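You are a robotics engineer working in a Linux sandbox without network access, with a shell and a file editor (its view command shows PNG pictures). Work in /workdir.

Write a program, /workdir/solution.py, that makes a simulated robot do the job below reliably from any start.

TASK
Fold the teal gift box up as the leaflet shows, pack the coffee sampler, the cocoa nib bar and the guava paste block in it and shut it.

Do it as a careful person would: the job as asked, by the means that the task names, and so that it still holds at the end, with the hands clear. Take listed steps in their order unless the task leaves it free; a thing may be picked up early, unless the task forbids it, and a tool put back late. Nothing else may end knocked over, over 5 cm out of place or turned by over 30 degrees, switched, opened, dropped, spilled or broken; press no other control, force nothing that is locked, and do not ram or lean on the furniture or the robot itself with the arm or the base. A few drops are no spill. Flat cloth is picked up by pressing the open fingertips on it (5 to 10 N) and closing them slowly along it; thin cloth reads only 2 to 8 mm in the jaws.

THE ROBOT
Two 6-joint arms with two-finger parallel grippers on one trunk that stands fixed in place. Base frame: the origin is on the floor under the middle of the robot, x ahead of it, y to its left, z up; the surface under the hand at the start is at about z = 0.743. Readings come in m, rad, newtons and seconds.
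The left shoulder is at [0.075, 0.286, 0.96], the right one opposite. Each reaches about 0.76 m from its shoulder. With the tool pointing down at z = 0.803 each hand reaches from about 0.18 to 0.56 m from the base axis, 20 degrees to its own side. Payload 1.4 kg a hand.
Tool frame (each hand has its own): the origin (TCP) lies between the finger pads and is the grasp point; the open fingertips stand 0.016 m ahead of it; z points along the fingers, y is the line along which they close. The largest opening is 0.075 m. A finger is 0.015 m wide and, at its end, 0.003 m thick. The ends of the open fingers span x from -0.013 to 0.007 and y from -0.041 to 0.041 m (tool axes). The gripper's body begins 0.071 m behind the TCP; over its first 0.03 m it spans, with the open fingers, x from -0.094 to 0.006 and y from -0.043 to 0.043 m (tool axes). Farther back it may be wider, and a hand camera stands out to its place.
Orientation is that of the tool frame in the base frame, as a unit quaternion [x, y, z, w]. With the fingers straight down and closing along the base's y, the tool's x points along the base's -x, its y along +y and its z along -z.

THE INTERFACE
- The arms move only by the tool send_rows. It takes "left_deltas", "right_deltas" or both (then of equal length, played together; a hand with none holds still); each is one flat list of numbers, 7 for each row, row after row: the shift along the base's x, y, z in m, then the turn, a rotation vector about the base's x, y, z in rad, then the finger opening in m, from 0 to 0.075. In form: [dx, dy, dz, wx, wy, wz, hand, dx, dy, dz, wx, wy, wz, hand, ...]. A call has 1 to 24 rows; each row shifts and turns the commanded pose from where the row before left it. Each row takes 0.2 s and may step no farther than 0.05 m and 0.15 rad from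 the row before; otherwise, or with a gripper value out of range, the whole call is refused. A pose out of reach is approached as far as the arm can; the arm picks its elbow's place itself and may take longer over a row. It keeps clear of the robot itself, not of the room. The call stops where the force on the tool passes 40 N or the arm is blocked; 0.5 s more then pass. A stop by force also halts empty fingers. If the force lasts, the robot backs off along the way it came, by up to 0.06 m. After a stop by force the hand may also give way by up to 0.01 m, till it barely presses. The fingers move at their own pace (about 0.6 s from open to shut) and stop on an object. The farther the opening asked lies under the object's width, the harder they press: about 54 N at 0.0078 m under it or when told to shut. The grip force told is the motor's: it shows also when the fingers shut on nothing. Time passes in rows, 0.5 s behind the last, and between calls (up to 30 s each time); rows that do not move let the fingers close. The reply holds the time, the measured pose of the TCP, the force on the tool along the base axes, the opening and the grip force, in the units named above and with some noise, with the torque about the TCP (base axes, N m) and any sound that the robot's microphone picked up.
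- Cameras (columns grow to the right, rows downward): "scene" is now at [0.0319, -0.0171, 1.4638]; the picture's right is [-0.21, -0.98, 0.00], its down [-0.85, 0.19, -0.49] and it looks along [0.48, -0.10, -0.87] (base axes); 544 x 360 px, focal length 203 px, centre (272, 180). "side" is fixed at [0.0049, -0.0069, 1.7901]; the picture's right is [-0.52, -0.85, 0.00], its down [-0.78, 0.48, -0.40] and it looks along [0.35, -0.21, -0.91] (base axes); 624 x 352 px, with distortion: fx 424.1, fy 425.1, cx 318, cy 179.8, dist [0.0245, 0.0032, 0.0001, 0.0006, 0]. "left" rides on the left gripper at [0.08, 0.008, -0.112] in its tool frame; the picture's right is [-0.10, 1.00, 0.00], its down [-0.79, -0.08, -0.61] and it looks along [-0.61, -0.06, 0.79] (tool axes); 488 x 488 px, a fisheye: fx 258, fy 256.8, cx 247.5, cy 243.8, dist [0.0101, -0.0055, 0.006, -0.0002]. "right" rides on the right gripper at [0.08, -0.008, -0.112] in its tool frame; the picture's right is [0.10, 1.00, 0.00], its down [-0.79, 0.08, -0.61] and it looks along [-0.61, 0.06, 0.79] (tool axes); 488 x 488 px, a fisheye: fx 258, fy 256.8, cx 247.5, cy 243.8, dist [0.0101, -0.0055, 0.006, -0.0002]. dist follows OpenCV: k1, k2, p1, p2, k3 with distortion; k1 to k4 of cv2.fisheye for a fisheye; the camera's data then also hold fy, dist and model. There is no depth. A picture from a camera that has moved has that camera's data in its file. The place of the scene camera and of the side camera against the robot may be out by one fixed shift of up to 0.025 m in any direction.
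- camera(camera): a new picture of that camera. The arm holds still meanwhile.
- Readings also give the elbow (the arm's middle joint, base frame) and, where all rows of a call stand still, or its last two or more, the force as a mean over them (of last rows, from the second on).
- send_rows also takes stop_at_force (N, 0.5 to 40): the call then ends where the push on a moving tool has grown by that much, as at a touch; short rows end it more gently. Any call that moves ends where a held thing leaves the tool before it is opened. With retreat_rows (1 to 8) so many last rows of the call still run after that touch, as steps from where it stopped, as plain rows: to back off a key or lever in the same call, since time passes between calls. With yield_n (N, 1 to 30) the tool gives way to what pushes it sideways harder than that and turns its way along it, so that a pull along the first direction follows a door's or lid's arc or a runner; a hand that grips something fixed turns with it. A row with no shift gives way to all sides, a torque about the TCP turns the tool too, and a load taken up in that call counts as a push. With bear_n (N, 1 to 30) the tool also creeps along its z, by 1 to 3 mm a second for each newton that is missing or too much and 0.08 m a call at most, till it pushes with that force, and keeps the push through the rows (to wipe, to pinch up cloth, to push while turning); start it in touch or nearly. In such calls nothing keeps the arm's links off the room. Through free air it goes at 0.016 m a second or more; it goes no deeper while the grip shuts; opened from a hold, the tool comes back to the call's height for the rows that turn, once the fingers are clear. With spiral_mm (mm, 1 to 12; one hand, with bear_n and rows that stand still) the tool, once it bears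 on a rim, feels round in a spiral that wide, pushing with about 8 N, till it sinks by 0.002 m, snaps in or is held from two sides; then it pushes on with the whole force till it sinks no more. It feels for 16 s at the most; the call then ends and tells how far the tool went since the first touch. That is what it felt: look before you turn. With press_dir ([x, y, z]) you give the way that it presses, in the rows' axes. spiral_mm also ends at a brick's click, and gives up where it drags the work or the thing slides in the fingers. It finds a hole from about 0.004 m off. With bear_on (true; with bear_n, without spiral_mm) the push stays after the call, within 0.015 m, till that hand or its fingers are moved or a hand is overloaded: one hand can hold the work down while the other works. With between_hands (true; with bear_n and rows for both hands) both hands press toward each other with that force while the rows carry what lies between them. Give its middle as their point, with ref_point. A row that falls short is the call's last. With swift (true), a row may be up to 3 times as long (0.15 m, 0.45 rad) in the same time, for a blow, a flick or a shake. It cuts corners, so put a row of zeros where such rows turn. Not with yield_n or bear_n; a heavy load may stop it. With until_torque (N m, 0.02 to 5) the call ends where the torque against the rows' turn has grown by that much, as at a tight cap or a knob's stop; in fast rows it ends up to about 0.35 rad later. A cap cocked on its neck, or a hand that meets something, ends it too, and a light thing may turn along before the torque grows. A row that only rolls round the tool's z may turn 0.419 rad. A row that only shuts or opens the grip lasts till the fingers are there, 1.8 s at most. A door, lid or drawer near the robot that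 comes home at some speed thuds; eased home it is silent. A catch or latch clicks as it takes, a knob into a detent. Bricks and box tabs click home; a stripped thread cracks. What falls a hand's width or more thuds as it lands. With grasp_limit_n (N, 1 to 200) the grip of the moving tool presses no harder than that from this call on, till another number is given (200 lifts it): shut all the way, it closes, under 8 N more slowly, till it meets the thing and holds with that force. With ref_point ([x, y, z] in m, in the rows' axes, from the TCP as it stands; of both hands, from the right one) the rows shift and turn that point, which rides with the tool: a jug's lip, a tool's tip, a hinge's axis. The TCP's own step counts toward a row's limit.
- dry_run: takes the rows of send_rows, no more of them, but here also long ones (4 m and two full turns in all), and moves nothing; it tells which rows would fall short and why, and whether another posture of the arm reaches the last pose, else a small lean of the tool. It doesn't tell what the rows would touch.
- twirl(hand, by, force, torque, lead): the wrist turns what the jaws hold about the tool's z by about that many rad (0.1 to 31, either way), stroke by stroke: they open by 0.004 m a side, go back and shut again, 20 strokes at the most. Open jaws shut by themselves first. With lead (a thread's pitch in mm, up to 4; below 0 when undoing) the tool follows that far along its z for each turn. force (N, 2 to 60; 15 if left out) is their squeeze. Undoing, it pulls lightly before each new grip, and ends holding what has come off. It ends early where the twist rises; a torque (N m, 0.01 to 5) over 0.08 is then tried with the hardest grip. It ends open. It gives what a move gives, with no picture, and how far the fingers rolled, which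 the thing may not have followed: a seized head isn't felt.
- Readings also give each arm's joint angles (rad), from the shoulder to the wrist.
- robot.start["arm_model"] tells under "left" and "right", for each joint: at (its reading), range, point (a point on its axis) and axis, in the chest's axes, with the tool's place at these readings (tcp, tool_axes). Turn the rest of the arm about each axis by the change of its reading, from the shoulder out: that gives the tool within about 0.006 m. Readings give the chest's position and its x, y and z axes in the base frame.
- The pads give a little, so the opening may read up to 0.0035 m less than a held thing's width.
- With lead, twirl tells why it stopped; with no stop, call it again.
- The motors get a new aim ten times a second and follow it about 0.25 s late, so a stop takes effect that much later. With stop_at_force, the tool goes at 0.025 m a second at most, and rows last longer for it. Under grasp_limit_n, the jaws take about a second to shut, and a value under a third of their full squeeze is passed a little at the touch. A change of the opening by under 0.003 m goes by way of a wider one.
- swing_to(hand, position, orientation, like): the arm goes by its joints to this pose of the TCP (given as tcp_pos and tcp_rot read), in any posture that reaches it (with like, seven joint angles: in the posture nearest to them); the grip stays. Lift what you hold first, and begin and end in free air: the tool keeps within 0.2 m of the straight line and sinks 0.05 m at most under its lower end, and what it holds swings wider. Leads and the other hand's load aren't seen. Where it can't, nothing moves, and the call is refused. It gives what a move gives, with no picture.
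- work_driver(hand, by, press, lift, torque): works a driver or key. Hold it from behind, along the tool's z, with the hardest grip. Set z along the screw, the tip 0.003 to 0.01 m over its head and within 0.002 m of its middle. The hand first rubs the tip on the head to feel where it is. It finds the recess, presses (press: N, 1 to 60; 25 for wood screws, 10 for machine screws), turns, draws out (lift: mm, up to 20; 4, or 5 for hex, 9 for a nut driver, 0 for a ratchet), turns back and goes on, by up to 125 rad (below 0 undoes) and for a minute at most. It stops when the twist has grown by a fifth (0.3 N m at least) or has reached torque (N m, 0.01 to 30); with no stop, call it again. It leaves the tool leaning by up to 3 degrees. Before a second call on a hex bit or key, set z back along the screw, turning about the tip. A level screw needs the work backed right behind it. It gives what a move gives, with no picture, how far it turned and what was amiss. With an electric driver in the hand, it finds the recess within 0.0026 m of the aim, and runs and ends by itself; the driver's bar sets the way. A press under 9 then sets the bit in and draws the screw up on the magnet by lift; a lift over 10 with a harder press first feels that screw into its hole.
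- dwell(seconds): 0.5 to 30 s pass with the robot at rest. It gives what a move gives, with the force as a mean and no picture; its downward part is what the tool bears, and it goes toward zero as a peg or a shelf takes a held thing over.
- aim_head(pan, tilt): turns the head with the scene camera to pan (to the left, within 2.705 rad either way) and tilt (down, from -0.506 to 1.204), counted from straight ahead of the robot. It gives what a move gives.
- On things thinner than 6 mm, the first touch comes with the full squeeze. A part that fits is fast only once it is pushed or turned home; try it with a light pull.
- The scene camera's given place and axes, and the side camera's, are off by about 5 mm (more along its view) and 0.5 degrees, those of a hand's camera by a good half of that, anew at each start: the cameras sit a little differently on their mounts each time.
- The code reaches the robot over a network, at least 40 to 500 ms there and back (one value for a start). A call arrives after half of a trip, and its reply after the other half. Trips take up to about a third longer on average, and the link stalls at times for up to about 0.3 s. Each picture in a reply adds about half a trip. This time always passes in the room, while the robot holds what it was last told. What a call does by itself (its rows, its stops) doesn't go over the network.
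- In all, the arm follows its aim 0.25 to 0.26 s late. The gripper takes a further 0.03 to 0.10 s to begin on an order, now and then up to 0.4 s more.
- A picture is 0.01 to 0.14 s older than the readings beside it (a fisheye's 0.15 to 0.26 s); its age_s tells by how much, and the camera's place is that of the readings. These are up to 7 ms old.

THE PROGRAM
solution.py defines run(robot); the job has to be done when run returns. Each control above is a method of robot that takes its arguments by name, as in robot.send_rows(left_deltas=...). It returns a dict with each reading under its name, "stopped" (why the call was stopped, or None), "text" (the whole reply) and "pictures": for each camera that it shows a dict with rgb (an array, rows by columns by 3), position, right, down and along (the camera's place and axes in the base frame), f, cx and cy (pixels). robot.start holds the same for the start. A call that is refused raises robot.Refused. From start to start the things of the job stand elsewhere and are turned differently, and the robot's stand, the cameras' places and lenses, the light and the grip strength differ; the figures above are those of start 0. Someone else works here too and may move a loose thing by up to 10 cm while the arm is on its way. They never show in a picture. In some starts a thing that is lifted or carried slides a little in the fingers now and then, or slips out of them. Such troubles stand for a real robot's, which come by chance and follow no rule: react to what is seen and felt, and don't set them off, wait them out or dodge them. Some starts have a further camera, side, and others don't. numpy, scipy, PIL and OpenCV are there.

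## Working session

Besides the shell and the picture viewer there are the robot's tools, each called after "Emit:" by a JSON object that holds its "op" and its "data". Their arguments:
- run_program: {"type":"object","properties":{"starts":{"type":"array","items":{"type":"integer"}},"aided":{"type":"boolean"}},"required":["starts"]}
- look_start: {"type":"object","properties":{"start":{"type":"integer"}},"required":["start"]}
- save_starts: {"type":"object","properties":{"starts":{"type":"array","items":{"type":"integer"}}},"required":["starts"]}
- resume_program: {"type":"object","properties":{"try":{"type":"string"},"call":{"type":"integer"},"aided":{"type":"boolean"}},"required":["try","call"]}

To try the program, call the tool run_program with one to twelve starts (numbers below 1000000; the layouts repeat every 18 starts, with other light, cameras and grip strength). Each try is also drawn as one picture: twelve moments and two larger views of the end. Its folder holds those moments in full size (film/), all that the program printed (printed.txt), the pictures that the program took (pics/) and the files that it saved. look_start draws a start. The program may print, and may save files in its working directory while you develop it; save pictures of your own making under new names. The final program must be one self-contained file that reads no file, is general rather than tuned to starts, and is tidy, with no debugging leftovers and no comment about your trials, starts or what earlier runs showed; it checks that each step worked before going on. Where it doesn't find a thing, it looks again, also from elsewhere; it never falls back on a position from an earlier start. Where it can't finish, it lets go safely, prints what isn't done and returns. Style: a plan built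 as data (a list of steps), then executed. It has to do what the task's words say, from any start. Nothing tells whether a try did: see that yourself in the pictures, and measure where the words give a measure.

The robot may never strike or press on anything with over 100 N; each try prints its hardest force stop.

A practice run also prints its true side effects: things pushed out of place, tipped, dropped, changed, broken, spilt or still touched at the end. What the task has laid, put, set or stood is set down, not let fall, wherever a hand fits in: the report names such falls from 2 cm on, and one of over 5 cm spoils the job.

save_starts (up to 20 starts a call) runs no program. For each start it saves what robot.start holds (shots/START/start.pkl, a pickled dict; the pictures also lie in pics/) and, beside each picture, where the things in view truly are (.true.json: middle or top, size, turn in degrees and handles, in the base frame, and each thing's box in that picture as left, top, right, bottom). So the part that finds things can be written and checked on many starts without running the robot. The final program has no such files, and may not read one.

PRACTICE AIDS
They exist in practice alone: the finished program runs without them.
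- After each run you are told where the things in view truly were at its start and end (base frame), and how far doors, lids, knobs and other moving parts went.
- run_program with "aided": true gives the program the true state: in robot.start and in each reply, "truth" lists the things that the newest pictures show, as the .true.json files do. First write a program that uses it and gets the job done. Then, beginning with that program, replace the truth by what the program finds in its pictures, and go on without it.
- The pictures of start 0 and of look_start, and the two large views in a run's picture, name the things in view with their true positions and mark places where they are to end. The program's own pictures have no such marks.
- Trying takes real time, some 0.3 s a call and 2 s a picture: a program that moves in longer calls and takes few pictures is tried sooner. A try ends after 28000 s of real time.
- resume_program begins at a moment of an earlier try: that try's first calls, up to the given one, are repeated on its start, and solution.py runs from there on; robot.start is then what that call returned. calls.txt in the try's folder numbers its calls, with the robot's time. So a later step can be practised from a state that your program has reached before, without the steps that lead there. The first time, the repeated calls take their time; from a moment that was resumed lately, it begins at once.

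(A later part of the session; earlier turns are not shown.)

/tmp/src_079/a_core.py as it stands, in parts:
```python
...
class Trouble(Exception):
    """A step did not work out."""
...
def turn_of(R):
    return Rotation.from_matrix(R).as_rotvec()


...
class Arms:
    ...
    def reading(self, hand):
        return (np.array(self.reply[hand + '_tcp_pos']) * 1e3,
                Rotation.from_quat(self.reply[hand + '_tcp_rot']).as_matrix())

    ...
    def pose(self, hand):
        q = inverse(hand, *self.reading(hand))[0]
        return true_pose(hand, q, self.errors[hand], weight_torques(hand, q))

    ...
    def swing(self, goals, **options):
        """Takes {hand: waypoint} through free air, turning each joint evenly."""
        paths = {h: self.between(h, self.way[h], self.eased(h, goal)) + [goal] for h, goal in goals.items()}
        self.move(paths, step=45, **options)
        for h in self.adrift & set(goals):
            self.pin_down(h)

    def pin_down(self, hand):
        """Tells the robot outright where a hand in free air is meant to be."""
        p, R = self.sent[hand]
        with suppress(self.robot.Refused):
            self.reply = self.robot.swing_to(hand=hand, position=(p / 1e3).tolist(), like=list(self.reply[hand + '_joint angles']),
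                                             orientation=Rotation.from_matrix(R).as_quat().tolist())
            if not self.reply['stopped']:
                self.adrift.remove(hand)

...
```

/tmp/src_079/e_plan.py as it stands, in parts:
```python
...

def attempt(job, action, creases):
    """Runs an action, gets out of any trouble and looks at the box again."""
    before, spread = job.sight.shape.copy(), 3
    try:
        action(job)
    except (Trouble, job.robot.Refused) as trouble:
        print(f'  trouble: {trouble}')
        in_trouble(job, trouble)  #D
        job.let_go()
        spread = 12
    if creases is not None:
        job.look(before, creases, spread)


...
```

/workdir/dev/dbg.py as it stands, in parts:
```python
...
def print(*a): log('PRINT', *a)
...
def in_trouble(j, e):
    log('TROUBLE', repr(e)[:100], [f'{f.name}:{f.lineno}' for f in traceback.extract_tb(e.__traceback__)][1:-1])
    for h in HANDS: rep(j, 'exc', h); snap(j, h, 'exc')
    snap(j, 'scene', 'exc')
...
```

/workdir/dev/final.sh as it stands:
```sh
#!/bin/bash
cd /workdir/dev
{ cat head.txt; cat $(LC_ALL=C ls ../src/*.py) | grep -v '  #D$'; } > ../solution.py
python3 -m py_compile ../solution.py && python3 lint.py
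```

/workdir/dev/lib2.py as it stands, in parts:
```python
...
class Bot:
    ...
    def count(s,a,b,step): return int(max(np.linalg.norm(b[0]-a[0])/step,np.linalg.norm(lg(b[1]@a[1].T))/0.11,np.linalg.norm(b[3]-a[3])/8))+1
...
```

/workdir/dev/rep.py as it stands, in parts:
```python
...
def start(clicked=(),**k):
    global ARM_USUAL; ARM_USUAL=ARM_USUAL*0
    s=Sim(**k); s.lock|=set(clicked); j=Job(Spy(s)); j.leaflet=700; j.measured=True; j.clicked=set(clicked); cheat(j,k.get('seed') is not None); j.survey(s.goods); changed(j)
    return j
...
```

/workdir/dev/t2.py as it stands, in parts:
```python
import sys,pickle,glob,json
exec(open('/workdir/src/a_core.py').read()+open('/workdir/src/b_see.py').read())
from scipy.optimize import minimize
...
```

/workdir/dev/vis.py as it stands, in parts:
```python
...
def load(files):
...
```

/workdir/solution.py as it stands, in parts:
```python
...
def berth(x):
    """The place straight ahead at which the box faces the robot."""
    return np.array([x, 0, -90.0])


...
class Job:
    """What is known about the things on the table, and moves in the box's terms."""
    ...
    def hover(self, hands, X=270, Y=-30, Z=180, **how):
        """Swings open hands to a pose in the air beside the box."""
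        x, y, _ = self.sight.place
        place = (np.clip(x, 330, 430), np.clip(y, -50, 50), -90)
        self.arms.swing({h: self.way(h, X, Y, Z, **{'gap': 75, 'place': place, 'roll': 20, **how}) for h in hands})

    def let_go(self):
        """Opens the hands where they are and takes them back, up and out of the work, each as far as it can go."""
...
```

View /tmp/m2.png

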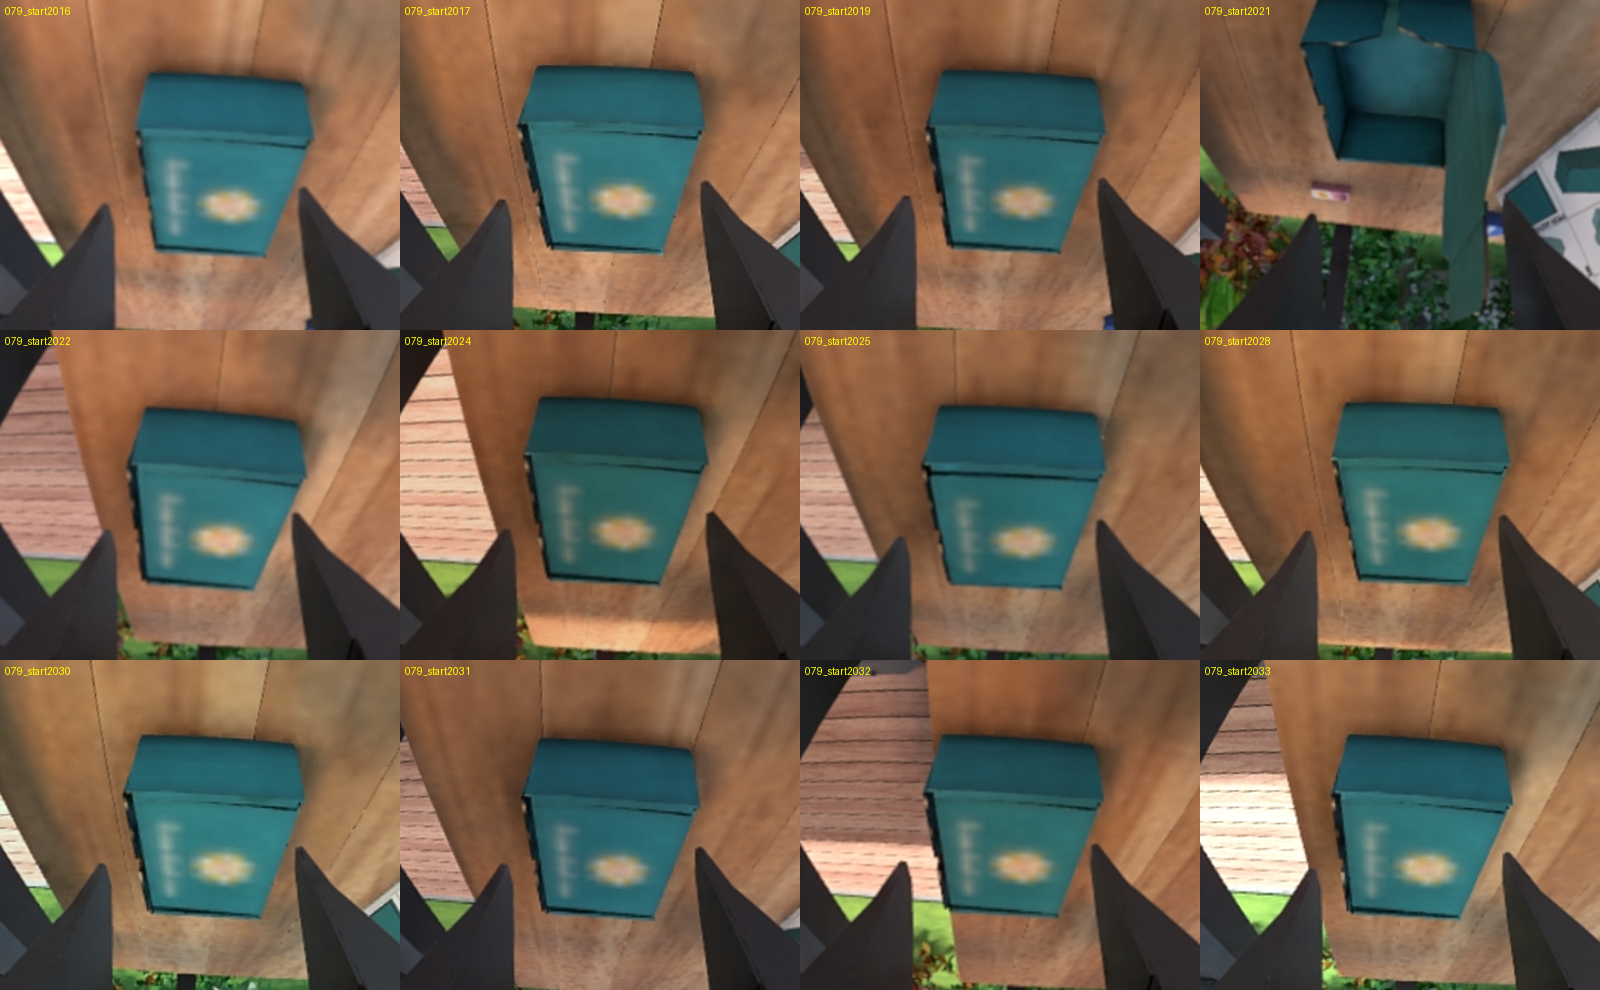

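View /tmp/m3.png

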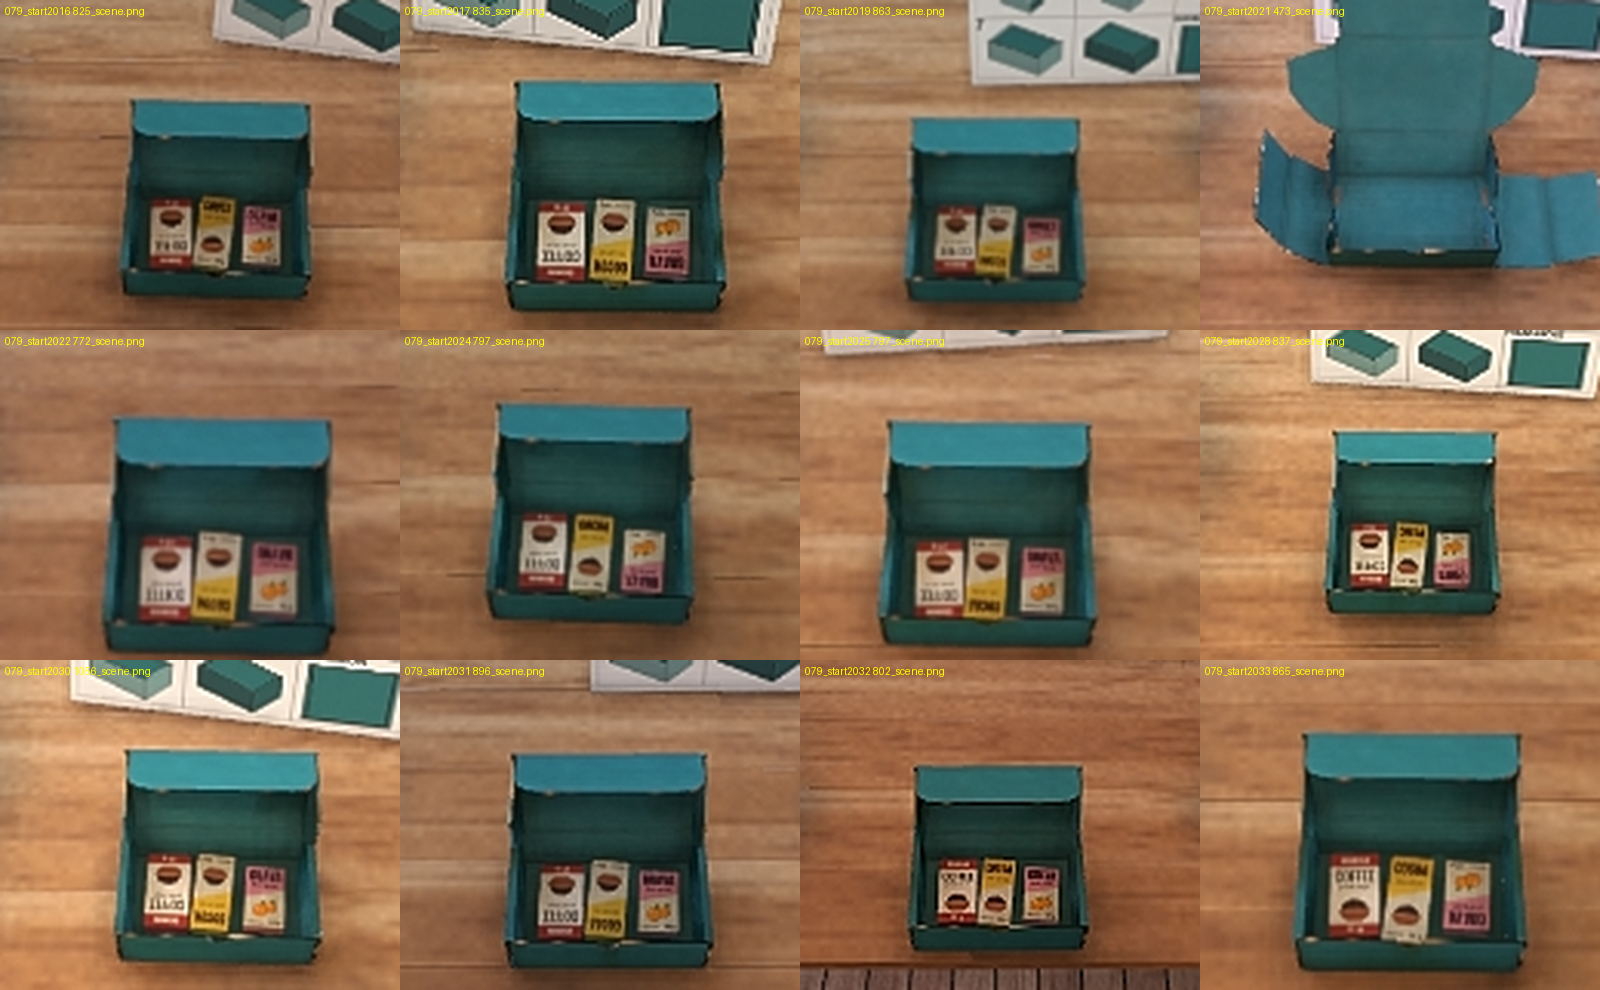

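View /workdir/runs/079_start2021/film.png

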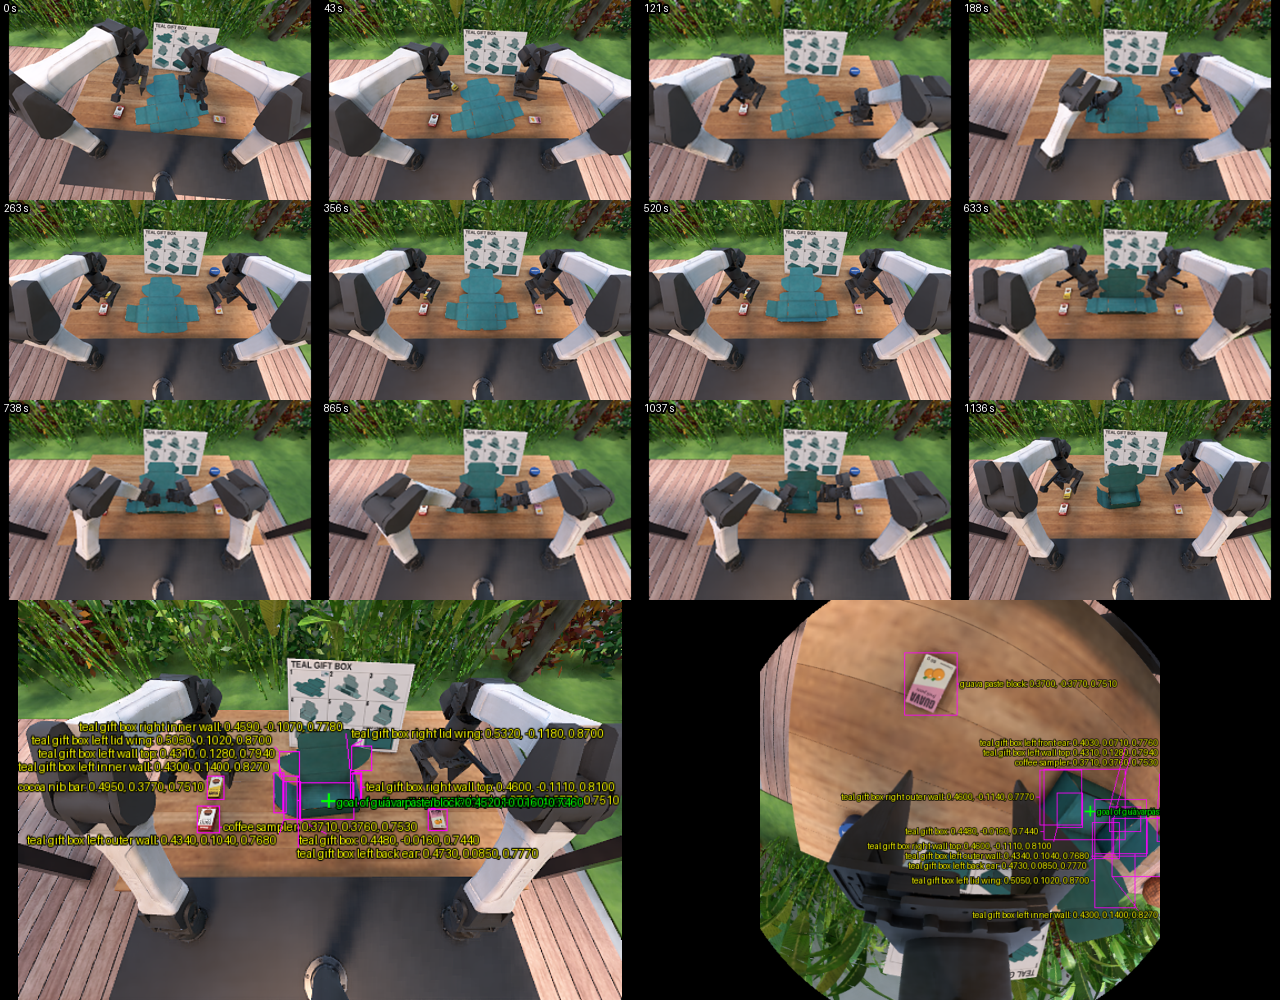

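```bash
cd /workdir/runs/079_start2021; python3 - <<'E'
import glob,json
fs=sorted(glob.glob('pics/*_left.json')+glob.glob('pics/*_right.json'),key=lambda f:int(f.split('/')[1].split('_')[0]))
for f in fs[-8:]:
    d=json.load(open(f)); print(f,[round(x,3) for x in d['position']],[round(x,2) for x in d['along']])
E
sed -n '455,527p' calls.txt | awk '{printf "%s:%s:%s ", $1,$2,substr($4,1,5)} END {print ""}'; cd /workdir; head -14 solution.py; grep -n -i -E "open\(|pickle|truth|trial|earlier run|start [0-9]" solution.py
```

```text
pics/444_left.json [0.391, 0.298, 0.992] [0.05, -0.9, -0.44]
pics/445_right.json [0.385, -0.302, 0.996] [0.07, 0.87, -0.48]
pics/470_left.json [0.393, 0.299, 0.993] [0.05, -0.9, -0.44]
pics/471_right.json [0.385, -0.3, 0.998] [0.07, 0.87, -0.49]
pics/491_left.json [0.391, 0.296, 0.993] [0.04, -0.9, -0.44]
pics/492_right.json [0.383, -0.305, 0.996] [0.07, 0.87, -0.49]
pics/538_left.json [0.439, 0.287, 1.009] [0.13, -0.96, -0.24]
pics/539_right.json [0.458, -0.266, 1.028] [0.15, 0.97, -0.2]
455:998.3:send_ 456:1000.7:send_ 457:1002.2:send_ 458:1003.2:send_ 459:1004.8:send_ 460:1006.8:send_ 461:1008.8:send_ 462:1009.9:send_ 463:1010.9:send_ 464:1011.9:send_ 465:1013.1:send_ 466:1016.9:dwell 467:1018.5:send_ 468:1019.6:send_ 469:1022.6:send_ 470:1026.7:send_ 471:1029.9:send_ 472:1031.3:send_ 473:1034.6:send_ 474:1037.4:send_ 475:1039.5:send_ 476:1042.0:send_ 477:1045.8:dwell 478:1047.2:send_ 479:1048.9:send_ 480:1051.3:send_ 481:1052.9:send_ 482:1054.5:send_ 483:1056.0:send_ 484:1057.4:send_ 485:1058.8:send_ 486:1061.4:send_ 487:1063.4:send_ 488:1066.1:send_ 489:1069.1:send_ 490:1073.4:send_ 491:1073.7:camer 492:1074.2:camer 493:1077.6:send_ 494:1077.9:camer 495:1083.3:send_ 496:1084.8:send_ 497:1085.8:send_ 498:1086.8:send_ 499:1087.8:send_ 500:1089.5:send_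 501:1090.5:send_ 502:1091.5:send_ 503:1092.6:send_ 504:1094.6:send_ 505:1096.2:send_ 506:1097.9:send_ 507:1099.5:send_ 508:1100.5:send_ 509:1101.7:send_ 510:1102.8:send_ 511:1105.7:send_ 512:1106.9:send_ 513:1110.7:send_ 514:1112.3:send_ 515:1115.6:send_ 516:1117.2:send_ 517:1118.9:send_ 518:1119.9:send_ 519:1121.1:send_ 520:1122.2:send_ 521:1123.2:send_ 522:1124.6:send_ 523:1127.0:send_ 524:1130.2:send_ 525:1131.3:swing 526:1134.5:send_ 527:1135.5:swing 
"""Folds the teal gift box from its flat blank, packs the three goods in it and shuts it.

PLAN, at the end, lists the steps. Each is tried until its result has been seen or heard, and after each
a model of the folding card is fitted to new pictures. Card springs back, so every crease is folded well
past the angle at which it is to stay.
"""
import re
from collections import namedtuple
from contextlib import contextmanager, suppress
from functools import partial
from itertools import product

import cv2
import numpy as np
581:                        trials = [shape + np.eye(19)[i] * size * grain[i] * k for k in range(-span, span + 1) if k]
582:                        trials = [np.r_[t[:3], np.clip(t[3:], *FOLD_RANGE)] for t in trials]
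583:                        score, trial = max(((merit(t), t) for t in trials), key=lambda r: r[0])
586:                        best, shape, span = score, trial, 1
```

View /tmp/m.png

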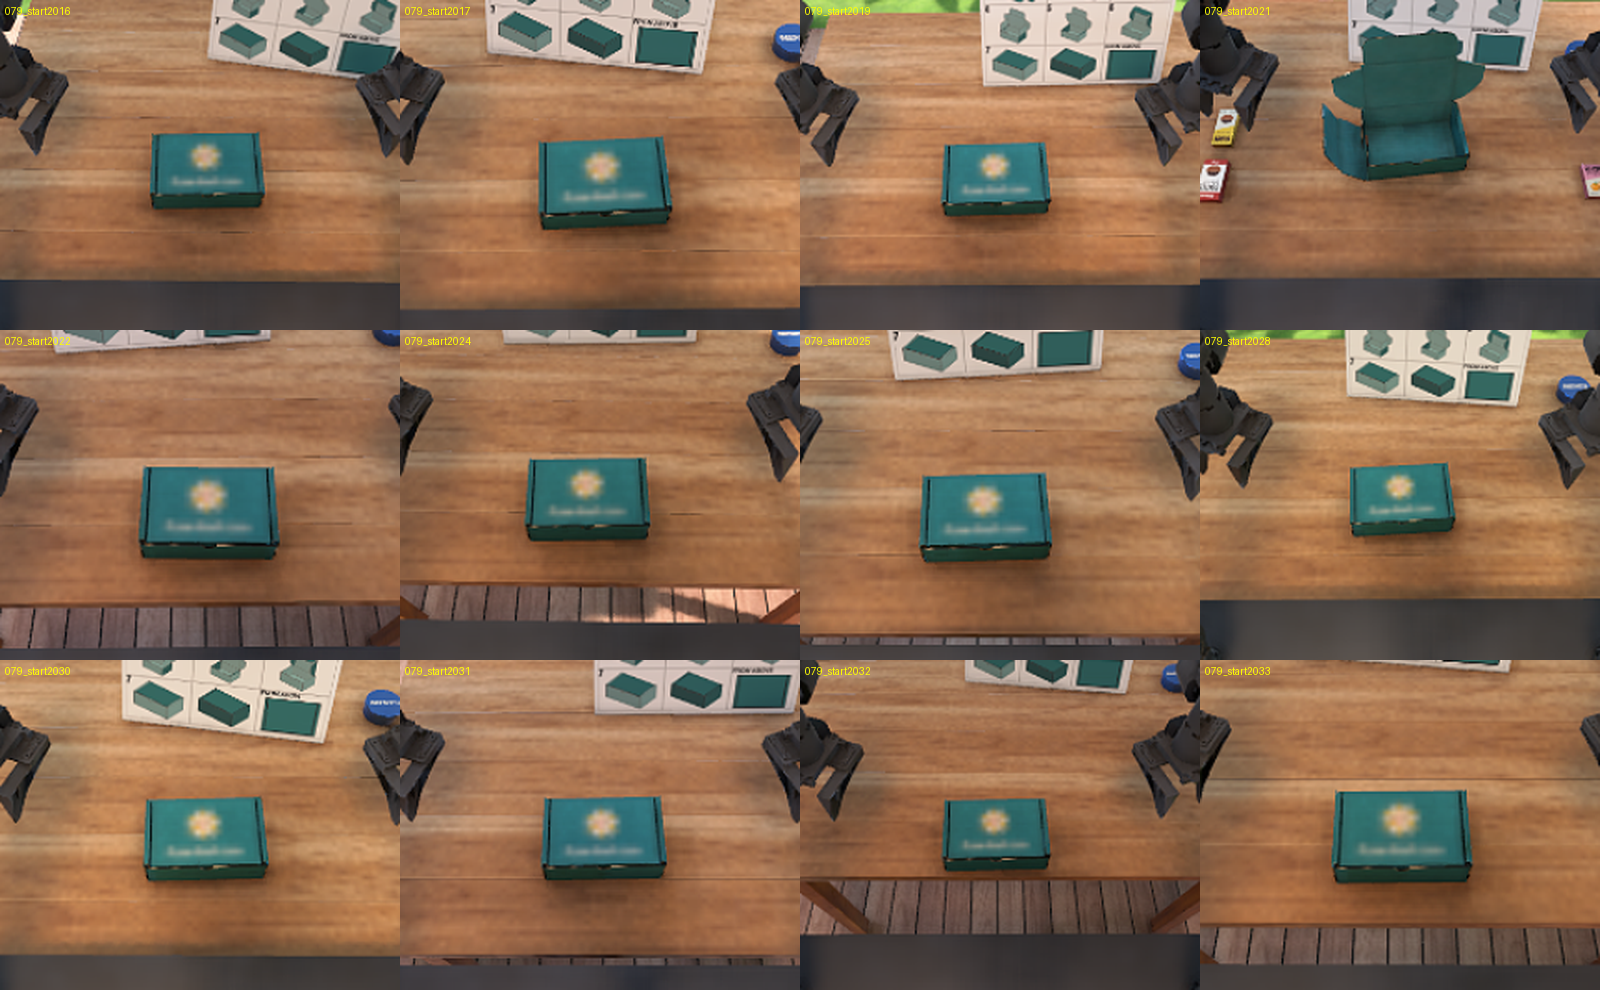

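```bash
cd /workdir; cp solution.py /tmp/solution_079.py; python3 - <<'E'
def R(f,a,b):
    s=open(f).read(); assert s.count(a)==1,(f,a,s.count(a)); open(f,'w').write(s.replace(a,b))
a='src/a_core.py'
R(a,'''        for h in self.adrift & set(goals):
            self.pin_down(h)
''','''        for h in goals:
            if h in self.adrift or self.astray(h):
                self.pin_down(h)

    def astray(self, hand):
        """Whether a hand in free air is farther from where it was sent than its softness explains."""
        (p, R), (p_sent, R_sent) = self.reading(hand), self.sent[hand]
        return np.linalg.norm(p - p_sent) > 25 or np.linalg.norm(turn_of(R @ R_sent.T)) > 0.12
''')
R(a,'self.adrift.remove(hand)','self.adrift.discard(hand)')
R('src/e_plan.py','''def attempt(job, action, creases):
    """Runs an action, gets out of any trouble and looks at the box again."""
    before, spread = job.sight.shape.copy(), 3
    try:
        action(job)
    except (Trouble, job.robot.Refused) as trouble:
        print(f'  trouble: {trouble}')
        in_trouble(job, trouble)  #D
        job.let_go()
        spread = 12
    if creases is not None:
        job.look(before, creases, spread)
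''','''def went_well(job, action):
    """Runs an action and gets out of any trouble."""
    try:
        action(job)
    except (Trouble, job.robot.Refused) as trouble:
        print(f'  trouble: {trouble}')
        in_trouble(job, trouble)  #D
        job.let_go()
        return False
    return True


def attempt(job, action, creases):
    """Runs an action and looks at the box again. A look that fails is repeated once."""
    before = job.sight.shape.copy()
    spread = 3 if went_well(job, action) else 12
    if creases is not None and not went_well(job, lambda job: job.look(before, creases, spread)):
        job.look(before, creases, 12)
''')
E
cd dev; ./final.sh | tail -1; cd ..; cp solution.py /tmp/solution_080.py; diff /tmp/solution_079.py solution.py | grep -c '^[<>]'
timeout 60 python3 - <<'E'
import glob,pickle,numpy as np,solution as S
from scipy.spatial.transform import Rotation as Ro
d=[]
for f in glob.glob('runs/076_start*/state_*.pkl'):
    st=pickle.load(open(f,'rb')); r=st['reply']
    for h in S.HANDS:
        p,R=st['sent'][h]; d.append((np.linalg.norm(np.array(r[h+'_tcp_pos'])*1e3-p),np.linalg.norm(S.turn_of(Ro.from_quat(r[h+'_tcp_rot']).as_matrix()@R.T))))
d=np.array(d); print(len(d),'normal free-air errors: median',np.median(d,0).round(3),'max',d.max(0).round(3))
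st=pickle.load(open('runs/076_start97/state_19a.pkl','rb'))
class Rb:
    class Refused(Exception): pass
    def __init__(s):
        s.start=dict(st['reply']); s.n=0
        s.pose={h:(np.array(s.start[h+'_tcp_pos']),Ro.from_quat(s.start[h+'_tcp_rot'])) for h in S.HANDS}
    def reply(s):
        r=dict(s.start,text='',stopped=None)
        for h,(p,R) in s.pose.items(): r[h+'_tcp_pos'],r[h+'_tcp_rot']=list(p),list(R.as_quat())
        return r
    def send_rows(s,**k):
        for h in S.HANDS:
            for row in np.reshape(k.get(h+'_deltas',[]),(-1,7)):
                p,R=s.pose[h]; s.pose[h]=(p+row[:3],Ro.from_rotvec(row[3:6])*R)
        return s.reply()
    def swing_to(s,hand,position,orientation,like):
        s.n+=1; s.pose[hand]=(np.array(position),Ro.from_quat(orientation)); return s.reply()
for off in (0,0.05):
    rb=Rb(); j=S.Job(rb); j.sight.place[:]=S.berth(410)
    for h in S.HANDS: rb.pose[h]=(rb.pose[h][0]+[off,0,0],rb.pose[h][1])
    j.hover(S.HANDS,165,-10,170,lean=25,roll=80)
    print('offset',off,'re-pinned',rb.n,'left over',[round(float(np.linalg.norm(j.arms.reading(h)[0]-j.arms.sent[h][0])),1) for h in S.HANDS])
calls=[]
def look(b,c,s):
    calls.append(s)
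    if len(calls)==1 and fail: raise S.Trouble('x')
j.look=look
for fail in (False,True):
    calls.clear(); S.attempt(j,lambda job:None,[]); print('look fails',fail,calls)
calls.clear(); S.attempt(j,lambda job:None,None); print(calls)
E
```

```text
1852 lines, longest 141 False False False 0
30
854 normal free-air errors: median [3.031 0.015] max [11.58   0.025]
offset 0 re-pinned 0 left over [0.0, 0.0]
offset 0.05 re-pinned 2 left over [0.0, 0.0]
look fails False [3]
  trouble: x
look fails True [3, 12]
[]
```

Emit:
{"op": "run_program", "data": {"starts": [3006,3008,3010,3011,3012,3013,3015,3016,3017,3019]}}

```text
start 3006: the program ran to its end; ended at 1735 s after 775 calls; force stops 0; side effects: none; picture: runs/080_start3006/film.png
truly, at the start (base frame, m): teal gift box middle [0.292, -0.061, 0.744], turned -117.0 degrees; coffee sampler middle [0.227, 0.172, 0.753], turned 57.0 degrees; teal gift box inside top [0.295, -0.063, 0.746], turned -117.0 degrees; cocoa nib bar middle [0.474, 0.234, 0.751], turned -112.0 degrees; guava paste block middle [0.447, -0.566, 0.751], turned -110.0 degrees; teal gift box right back ear middle [0.318, -0.212, 0.744], turned to 0.0 degrees (shut 90.0, open 0.0); teal gift box left outer wall middle [0.352, 0.056, 0.744], turned to 0.0 degrees (shut 90.0, open 0.0); teal gift box left wall top middle [0.368, 0.088, 0.744], turned to 0.0 degrees (shut 90.0, open 0.0); teal gift box left front ear middle [0.265, 0.09, 0.744], turned to -0.0 degrees (shut 90.0, open 0.0); teal gift box left inner wall middle [0.384, 0.119, 0.744], turned to 0.0 degrees (shut 90.0, open 0.0); teal gift box right lid wing middle [0.408, -0.245, 0.744], turned to 0.0 degrees (shut 90.0, open 0.0); teal gift box back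 wall middle [0.376, -0.104, 0.744], turned to -0.0 degrees (shut 90.0, open 0.0); teal gift box right outer wall middle [0.232, -0.177, 0.744], turned to 0.0 degrees (shut 90.0, open 0.0); teal gift box right wall top middle [0.216, -0.209, 0.744], turned to 0.0 degrees (shut 90.0, open 0.0); teal gift box lid middle [0.458, -0.146, 0.744], turned to -0.0 degrees (shut 90.0, open 0.0); teal gift box left back ear middle [0.43, 0.006, 0.744], turned to 0.0 degrees (shut 90.0, open 0.0)
truly, at the end (base frame, m): teal gift box middle [0.382, 0.003, 0.744], turned -89.0 degrees; coffee sampler middle [0.384, 0.056, 0.756], turned 91.0 degrees; teal gift box inside top [0.386, 0.003, 0.746], turned -89.0 degrees; cocoa nib bar middle [0.389, 0.007, 0.754], turned -95.0 degrees; guava paste block middle [0.389, -0.054, 0.754], turned -92.0 degrees; teal gift box left wall top middle [0.38, 0.098, 0.809], turned to 90.8 degrees (shut 90.0, open 0.0); teal gift box right wall top middle [0.384, -0.092, 0.809], turned to 91.7 degrees (shut 90.0, open 0.0); teal gift box left outer wall middle [0.38, 0.102, 0.777], turned to 89.6 degrees (shut 90.0, open 0.0); teal gift box left front ear middle [0.345, 0.098, 0.777], turned to 89.6 degrees (shut 90.0, open 0.0); teal gift box left inner wall middle [0.38, 0.095, 0.777], turned to 88.6 degrees (shut 90.0, open 0.0); teal gift box left lid wing middle [0.381, 0.09, 0.783], turned to 90.0 degrees (shut 90.0, open 0.0); teal gift box left back ear middle [0.413, 0.099, 0.775], turned to 89.6 degrees (shut 90.0, open 0.0); teal gift box right outer wall middle [0.384, -0.095, 0.777], turned to 89.6 degrees (shut 90.0, open 0.0); teal gift box right inner wall middle [0.384, -0.088, 0.777], turned to 87.6 degrees (shut 90.0,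 open 0.0); teal gift box right lid wing middle [0.384, -0.084, 0.783], turned to 89.1 degrees (shut 90.0, open 0.0); teal gift box right back ear middle [0.417, -0.091, 0.775], turned to 89.6 degrees (shut 90.0, open 0.0)
truly, parts that move: teal gift box right back ear turns from 90 (shut) to 0 (open) degrees: 0 at the start, -2.6 to 148.4 on the way, 89.6 at the end; teal gift box left outer wall turns from 90 (shut) to 0 (open) degrees: 0 at the start, -0.1 to 90.4 on the way, 89.6 at the end; teal gift box left wall top turns from 90 (shut) to 0 (open) degrees: 0 at the start, -1.3 to 97.9 on the way, 90.8 at the end; teal gift box left front ear turns from 90 (shut) to 0 (open) degrees: -0 at the start, -17.4 to 172 on the way, 89.6 at the end; teal gift box left inner wall turns from 90 (shut) to 0 (open) degrees: 0 at the start, 0 to 110 on the way, 88.6 at the end; teal gift box right lid wing turns from 90 (shut) to 0 (open) degrees: 0 at the start, -1.5 to 150.8 on the way, 89.1 at the end; teal gift box back wall turns from 90 (shut) to 0 (open) degrees: -0 at the start, -0 to 91.2 on the way, 91.2 at the end; teal gift box right outer wall turns from 90 (shut) to 0 (open) degrees: 0 at the start, -0.8 to 90.6 on the way, 89.6 at the end
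Now: find the things on the table
Now: lay the coffee sampler ready
Now: lay the cocoa nib bar ready
Now: slide the blank in front of the robot
Now: measure the blank
Now: start the left side flap
Now: start the left side flap
Now: start the right side flap
Now: start the back wall
Now: start the back wall
Now: start the front wall
Now: start the front wall
Now: start the front wall
Now: fold the front wall up
Now: fold the back wall up
Now: fold the left back ear in
Now: fold the right back ear in
Now: fold the left front ear in
Now: fold the right front ear in
Now: crease the left side flap
Now: crease the right side flap
Now: roll the right side wall over the ears
Now: roll the left side wall over the ears
Now: pack the coffee sampler
Now: pack the cocoa nib bar
Now: pack the guava paste block
Now: fold the tuck
Now: start the wings
Now: fold the left wing in
Now: fold the right wing in
Now: shut the lid
The box is folded, packed and shut.

start 3008: the program ran to its end; ended at 1414 s after 766 calls; force stops 0; side effects: none; picture: runs/080_start3008/film.png
truly, at the start (base frame, m): teal gift box middle [0.257, 0.012, 0.744], turned -97.0 degrees; coffee sampler middle [0.327, 0.343, 0.753], turned 140.0 degrees; teal gift box inside top [0.261, 0.012, 0.746], turned -97.0 degrees; cocoa nib bar middle [0.514, 0.262, 0.751], turned 127.0 degrees; guava paste block middle [0.522, -0.292, 0.751], turned -103.0 degrees; teal gift box right outer wall middle [0.24, -0.118, 0.744], turned to 0.0 degrees (shut 90.0, open 0.0); teal gift box right back ear middle [0.333, -0.121, 0.744], turned to 0.0 degrees (shut 90.0, open 0.0); teal gift box back wall middle [0.351, 0.0, 0.744], turned to -0.0 degrees (shut 90.0, open 0.0); teal gift box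 right wall top middle [0.236, -0.153, 0.744], turned to 0.0 degrees (shut 90.0, open 0.0); teal gift box right front ear middle [0.15, -0.097, 0.744], turned to -0.0 degrees (shut 90.0, open 0.0); teal gift box front wall middle [0.164, 0.024, 0.744], turned to 0.0 degrees (shut 90.0, open 0.0); teal gift box right inner wall middle [0.231, -0.188, 0.744], turned to 0.0 degrees (shut 90.0, open 0.0); teal gift box right lid wing middle [0.429, -0.122, 0.744], turned to 0.0 degrees (shut 90.0, open 0.0); teal gift box lid middle [0.442, -0.012, 0.744], turned to -0.0 degrees (shut 90.0, open 0.0); teal gift box left inner wall middle [0.283, 0.213, 0.744], turned to 0.0 degrees (shut 90.0, open 0.0); teal gift box left outer wall middle [0.274, 0.142, 0.744], turned to 0.0 degrees (shut 90.0, open 0.0)
truly, at the end (base frame, m): teal gift box middle [0.366, 0.015, 0.744], turned -88.0 degrees; coffee sampler middle [0.371, 0.065, 0.756], turned 92.0 degrees; cocoa nib bar middle [0.373, 0.015, 0.754], turned 86.0 degrees; guava paste block middle [0.366, -0.041, 0.754], turned -94.0 degrees; teal gift box left wall top middle [0.362, 0.11, 0.809], turned to 90.7 degrees (shut 90.0, open 0.0); teal gift box left outer wall middle [0.362, 0.113, 0.777], turned to 89.6 degrees (shut 90.0, open 0.0); teal gift box left front ear middle [0.326, 0.108, 0.778], turned to 89.5 degrees (shut 90.0, open 0.0); teal gift box right wall top middle [0.369, -0.081, 0.81], turned to 83.0 degrees (shut 90.0, open 0.0); teal gift box left inner wall middle [0.363, 0.106, 0.777], turned to 88.7 degrees (shut 90.0, open 0.0); teal gift box left lid wing middle [0.363, 0.102, 0.783], turned to 89.5 degrees (shut 90.0, open 0.0); teal gift box left back ear middle [0.396, 0.111, 0.775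], turned to 89.6 degrees (shut 90.0, open 0.0); teal gift box right outer wall middle [0.369, -0.084, 0.777], turned to 89.6 degrees (shut 90.0, open 0.0); teal gift box right front ear middle [0.333, -0.082, 0.778], turned to 89.5 degrees (shut 90.0, open 0.0); teal gift box right inner wall middle [0.369, -0.077, 0.778], turned to 96.3 degrees (shut 90.0, open 0.0); teal gift box right lid wing middle [0.369, -0.072, 0.783], turned to 90.2 degrees (shut 90.0, open 0.0); teal gift box lid middle [0.366, 0.015, 0.807], turned to 91.0 degrees (shut 90.0, open 0.0)
truly, parts that move: teal gift box right outer wall turns from 90 (shut) to 0 (open) degrees: 0 at the start, -6.3 to 90.7 on the way, 89.6 at the end; teal gift box right back ear turns from 90 (shut) to 0 (open) degrees: 0 at the start, -2.1 to 152.8 on the way, 89.5 at the end; teal gift box back wall turns from 90 (shut) to 0 (open) degrees: -0 at the start, -0 to 91.2 on the way, 91.2 at the end; teal gift box right wall top turns from 90 (shut) to 0 (open) degrees: 0 at the start, 0 to 97.9 on the way, 83 at the end; teal gift box right front ear turns from 90 (shut) to 0 (open) degrees: -0 at the start, -17 to 171.7 on the way, 89.5 at the end; teal gift box front wall turns from 90 (shut) to 0 (open) degrees: 0 at the start, 0 to 143.9 on the way, 85.8 at the end; teal gift box right inner wall turns from 90 (shut) to 0 (open) degrees: 0 at the start, -0.4 to 109.6 on the way, 96.3 at the end; teal gift box right lid wing turns from 90 (shut) to 0 (open) degrees: 0 at the start, -1.4 to 154.6 on the way, 90.2 at the end
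Now: find the things on the table
Now: lay the cocoa nib bar ready
Now: lay the guava paste block ready
Now: slide the blank in front of the robot
Now: measure the blank
Now: start the left side flap
Now: start the right side flap
Now: start the right side flap
Now: start the back wall
Now: start the back wall
Now: start the front wall
Now: start the front wall
Now: start the front wall
Now: fold the front wall up
Now: fold the back wall up
Now: fold the left back ear in
Now: fold the right back ear in
Now: fold the left front ear in
Now: fold the right front ear in
Now: crease the left side flap
Now: crease the right side flap
Now: roll the right side wall over the ears
Now: roll the left side wall over the ears
Now: pack the coffee sampler
Now: pack the cocoa nib bar
Now: pack the guava paste block
Now: fold the tuck
Now: start the wings
Now: fold the left wing in
Now: fold the right wing in
Now: shut the lid
The box is folded, packed and shut.

start 3010: the program ran to its end; ended at 1491 s after 796 calls; force stops 1, the hardest at 40 N; side effects: none; picture: runs/080_start3010/film.png
truly, at the start (base frame, m): teal gift box middle [0.388, -0.04, 0.744], turned -82.0 degrees; coffee sampler middle [0.506, 0.228, 0.753], turned -143.0 degrees; teal gift box inside top [0.392, -0.039, 0.746], turned -82.0 degrees; cocoa nib bar middle [0.626, 0.323, 0.751], turned -95.0 degrees; guava paste block middle [0.291, -0.434, 0.751], turned -54.0 degrees; teal gift box right front ear middle [0.313, -0.174, 0.744], turned to -0.0 degrees (shut 90.0, open 0.0); teal gift box front wall middle [0.295, -0.052, 0.744], turned to 0.0 degrees (shut 90.0, open 0.0); teal gift box right outer wall middle [0.406, -0.169, 0.744], turned to -0.0 degrees (shut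 90.0, open 0.0); teal gift box right wall top middle [0.411, -0.205, 0.744], turned to 0.0 degrees (shut 90.0, open 0.0); teal gift box right inner wall middle [0.416, -0.24, 0.744], turned to 0.0 degrees (shut 90.0, open 0.0); teal gift box right back ear middle [0.497, -0.148, 0.744], turned to 0.0 degrees (shut 90.0, open 0.0); teal gift box left front ear middle [0.28, 0.069, 0.744], turned to -0.0 degrees (shut 90.0, open 0.0); teal gift box back wall middle [0.482, -0.026, 0.744], turned to -0.0 degrees (shut 90.0, open 0.0); teal gift box left outer wall middle [0.37, 0.09, 0.745], turned to 0.0 degrees (shut 90.0, open 0.0); teal gift box left wall top middle [0.365, 0.126, 0.745], turned to 0.0 degrees (shut 90.0, open 0.0); teal gift box left back ear middle [0.463, 0.095, 0.744], turned to 0.0 degrees (shut 90.0, open 0.0)
truly, at the end (base frame, m): teal gift box middle [0.382, 0.0, 0.744], turned -89.0 degrees; coffee sampler middle [0.39, 0.051, 0.756], turned -89.0 degrees; teal gift box inside top [0.386, 0.0, 0.746], turned -89.0 degrees; cocoa nib bar middle [0.384, -0.002, 0.754], turned -90.0 degrees; guava paste block middle [0.39, -0.058, 0.754], turned 87.0 degrees; teal gift box left wall top middle [0.38, 0.095, 0.809], turned to 91.1 degrees (shut 90.0, open 0.0); teal gift box right wall top middle [0.383, -0.096, 0.809], turned to 90.6 degrees (shut 90.0, open 0.0); teal gift box left outer wall middle [0.38, 0.098, 0.777], turned to 89.6 degrees (shut 90.0, open 0.0); teal gift box right outer wall middle [0.384, -0.099, 0.777], turned to 89.6 degrees (shut 90.0, open 0.0); teal gift box right front ear middle [0.348, -0.096, 0.777], turned to 89.5 degrees (shut 90.0, open 0.0); teal gift box left front ear middle [0.344, 0.094, 0.777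], turned to 89.5 degrees (shut 90.0, open 0.0); teal gift box left inner wall middle [0.38, 0.091, 0.777], turned to 88.2 degrees (shut 90.0, open 0.0); teal gift box left lid wing middle [0.38, 0.087, 0.783], turned to 89.8 degrees (shut 90.0, open 0.0); teal gift box right inner wall middle [0.383, -0.092, 0.777], turned to 88.7 degrees (shut 90.0, open 0.0); teal gift box right lid wing middle [0.384, -0.088, 0.783], turned to 89.1 degrees (shut 90.0, open 0.0); teal gift box left back ear middle [0.413, 0.095, 0.775], turned to 89.6 degrees (shut 90.0, open 0.0)
truly, parts that move: teal gift box right front ear turns from 90 (shut) to 0 (open) degrees: -0 at the start, -17.5 to 170 on the way, 89.5 at the end; teal gift box front wall turns from 90 (shut) to 0 (open) degrees: 0 at the start, 0 to 144.1 on the way, 87.1 at the end; teal gift box right outer wall turns from 90 (shut) to 0 (open) degrees: -0 at the start, -0.5 to 90.7 on the way, 89.6 at the end; teal gift box right wall top turns from 90 (shut) to 0 (open) degrees: 0 at the start, -1.3 to 98 on the way, 90.6 at the end; teal gift box right inner wall turns from 90 (shut) to 0 (open) degrees: 0 at the start, 0 to 109.8 on the way, 88.7 at the end; teal gift box right back ear turns from 90 (shut) to 0 (open) degrees: 0 at the start, -3.3 to 151.1 on the way, 89.6 at the end; teal gift box left front ear turns from 90 (shut) to 0 (open) degrees: -0 at the start, -17.5 to 161.4 on the way, 89.5 at the end; teal gift box back wall turns from 90 (shut) to 0 (open) degrees: -0 at the start, -0 to 91.2 on the way, 91.2 at the end
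Now: find the things on the table
Now: lay the coffee sampler ready
Now: slide the blank in front of the robot
Now: measure the blank
Now: start the left side flap
Now: start the left side flap
Now: start the right side flap
Now: start the back wall
Now: start the back wall
Now: start the front wall
Now: start the front wall
Now: start the front wall
Now: start the front wall
Now: fold the front wall up
Now: fold the back wall up
Now: fold the left back ear in
Now: fold the right back ear in
Now: fold the left front ear in
Now: fold the right front ear in
Now: crease the left side flap
Now: crease the right side flap
Now: roll the right side wall over the ears
Now: roll the left side wall over the ears
  trouble: stopped in row 5 (right hand): the force on the tool passed its limit at 40 N (the readings are from after the stop); the commanded pose is now the measured one
Now: roll the left side wall over the ears
Now: pack the coffee sampler
Now: pack the cocoa nib bar
Now: pack the guava paste block
Now: fold the tuck
Now: start the wings
Now: fold the left wing in
Now: fold the right wing in
Now: shut the lid
The box is folded, packed and shut.

start 3011: the program ran to its end; ended at 266 s after 154 calls; force stops 0; side effects: none; picture: runs/080_start3011/film.png
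truly, at the start (base frame, m): teal gift box middle [0.333, -0.039, 0.744], turned -77.0 degrees; coffee sampler middle [0.297, 0.297, 0.753], turned 82.0 degrees; teal gift box inside top [0.337, -0.038, 0.746], turned -77.0 degrees; cocoa nib bar middle [0.559, 0.209, 0.751], turned 137.0 degrees; guava paste block middle [0.296, -0.336, 0.751], turned 175.0 degrees; teal gift box left inner wall middle [0.286, 0.158, 0.744], turned to 0.0 degrees (shut 90.0, open 0.0); teal gift box left wall top middle [0.294, 0.124, 0.744], turned to 0.0 degrees (shut 90.0, open 0.0); teal gift box left back ear middle [0.395, 0.102, 0.744], turned to 0.0 degrees (shut 90.0, open 0.0); teal gift box left outer wall middle [0.303, 0.089, 0.744], turned to 0.0 degrees (shut 90.0, open 0.0); teal gift box left lid wing middle [0.489, 0.113, 0.744], turned to 0.0 degrees (shut 90.0, open 0.0); teal gift box right front ear middle [0.272, -0.179, 0.744], turned to -0.0 degrees (shut 90.0, open 0.0); teal gift box right outer wall middle [0.364, -0.166, 0.744], turned to 0.0 degrees (shut 90.0, open 0.0); teal gift box left front ear middle [0.214, 0.059, 0.744], turned to -0.0 degrees (shut 90.0, open 0.0); teal gift box right wall top middle [0.372, -0.201, 0.744], turned to 0.0 degrees (shut 90.0, open 0.0); teal gift box front wall middle [0.242, -0.06, 0.744], turned to 0.0 degrees (shut 90.0, open 0.0); teal gift box right inner wall middle [0.38, -0.235, 0.744], turned to 0.0 degrees (shut 90.0, open 0.0)
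truly, at the end (base frame, m): teal gift box middle [0.333, -0.039, 0.744], turned -77.0 degrees; coffee sampler middle [0.265, 0.251, 0.766], turned -89.0 degrees; teal gift box inside top [0.337, -0.038, 0.746], turned -77.0 degrees; cocoa nib bar middle [0.559, 0.209, 0.751], turned 137.0 degrees; guava paste block middle [0.296, -0.336, 0.751], turned 175.0 degrees; teal gift box left inner wall middle [0.286, 0.158, 0.744], turned to 0.0 degrees (shut 90.0, open 0.0); teal gift box right inner wall middle [0.38, -0.235, 0.744], turned to 0.0 degrees (shut 90.0, open 0.0); teal gift box left wall top middle [0.294, 0.124, 0.744], turned to 0.0 degrees (shut 90.0, open 0.0); teal gift box right wall top middle [0.372, -0.201, 0.744], turned to 0.0 degrees (shut 90.0, open 0.0); teal gift box right front ear middle [0.272, -0.179, 0.744], turned to -0.0 degrees (shut 90.0, open 0.0); teal gift box left outer wall middle [0.303, 0.089, 0.744], turned to 0.0 degrees (shut 90.0, open 0.0); teal gift box left back ear middle [0.395, 0.102, 0.744], turned to 0.0 degrees (shut 90.0, open 0.0); teal gift box right outer wall middle [0.364, -0.166, 0.744], turned to 0.0 degrees (shut 90.0, open 0.0); teal gift box left front ear middle [0.214, 0.059, 0.744], turned to -0.0 degrees (shut 90.0, open 0.0); teal gift box left lid wing middle [0.489, 0.113, 0.744], turned to 0.0 degrees (shut 90.0, open 0.0); teal gift box right back ear middle [0.452, -0.136, 0.744], turned to 0.0 degrees (shut 90.0, open 0.0)
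truly, parts that move: teal gift box left inner wall turns from 90 (shut) to 0 (open) degrees: 0 at the start, 0 to 0 on the way, 0 at the end; teal gift box left wall top turns from 90 (shut) to 0 (open) degrees: 0 at the start, 0 to 0 on the way, 0 at the end; teal gift box left back ear turns from 90 (shut) to 0 (open) degrees: 0 at the start, 0 to 0 on the way, 0 at the end; teal gift box left outer wall turns from 90 (shut) to 0 (open) degrees: 0 at the start, 0 to 0 on the way, 0 at the end; teal gift box left lid wing turns from 90 (shut) to 0 (open) degrees: 0 at the start, 0 to 0 on the way, 0 at the end; teal gift box right front ear turns from 90 (shut) to 0 (open) degrees: -0 at the start, -0 to -0 on the way, -0 at the end; teal gift box right outer wall turns from 90 (shut) to 0 (open) degrees: 0 at the start, 0 to 0 on the way, 0 at the end; teal gift box left front ear turns from 90 (shut) to 0 (open) degrees: -0 at the start, -0 to -0 on the way, -0 at the end
Now: find the things on the table
Now: lay the coffee sampler ready
  trouble: the hand missed the coffee sampler
Now: lay the coffee sampler ready
  trouble: the coffee sampler is out of sight or reach
Now: lay the coffee sampler ready
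  trouble: the coffee sampler is out of sight or reach
Now: lay the coffee sampler ready
  trouble: the coffee sampler is out of sight or reach
Stopped at "lay the coffee sampler ready": it did not work in 4 tries. Not done: lay the coffee sampler ready; lay the cocoa nib bar ready; lay the guava paste block ready; slide the blank in front of the robot; measure the blank; start the left side flap; start the right side flap; start the back wall; start the front wall; fold the front wall up; fold the back wall up; fold the left back ear in; fold the right back ear in; fold the left front ear in; fold the right front ear in; crease the left side flap; crease the right side flap; roll the right side wall over the ears; roll the left side wall over the ears; pack the coffee sampler; pack the cocoa nib bar; pack the guava paste block; fold the tuck; start the wings; fold the left wing in; fold the right wing in; shut the lid

start 3012: the program ran to its end; ended at 1644 s after 875 calls; force stops 0; side effects: none; picture: runs/080_start3012/film.png
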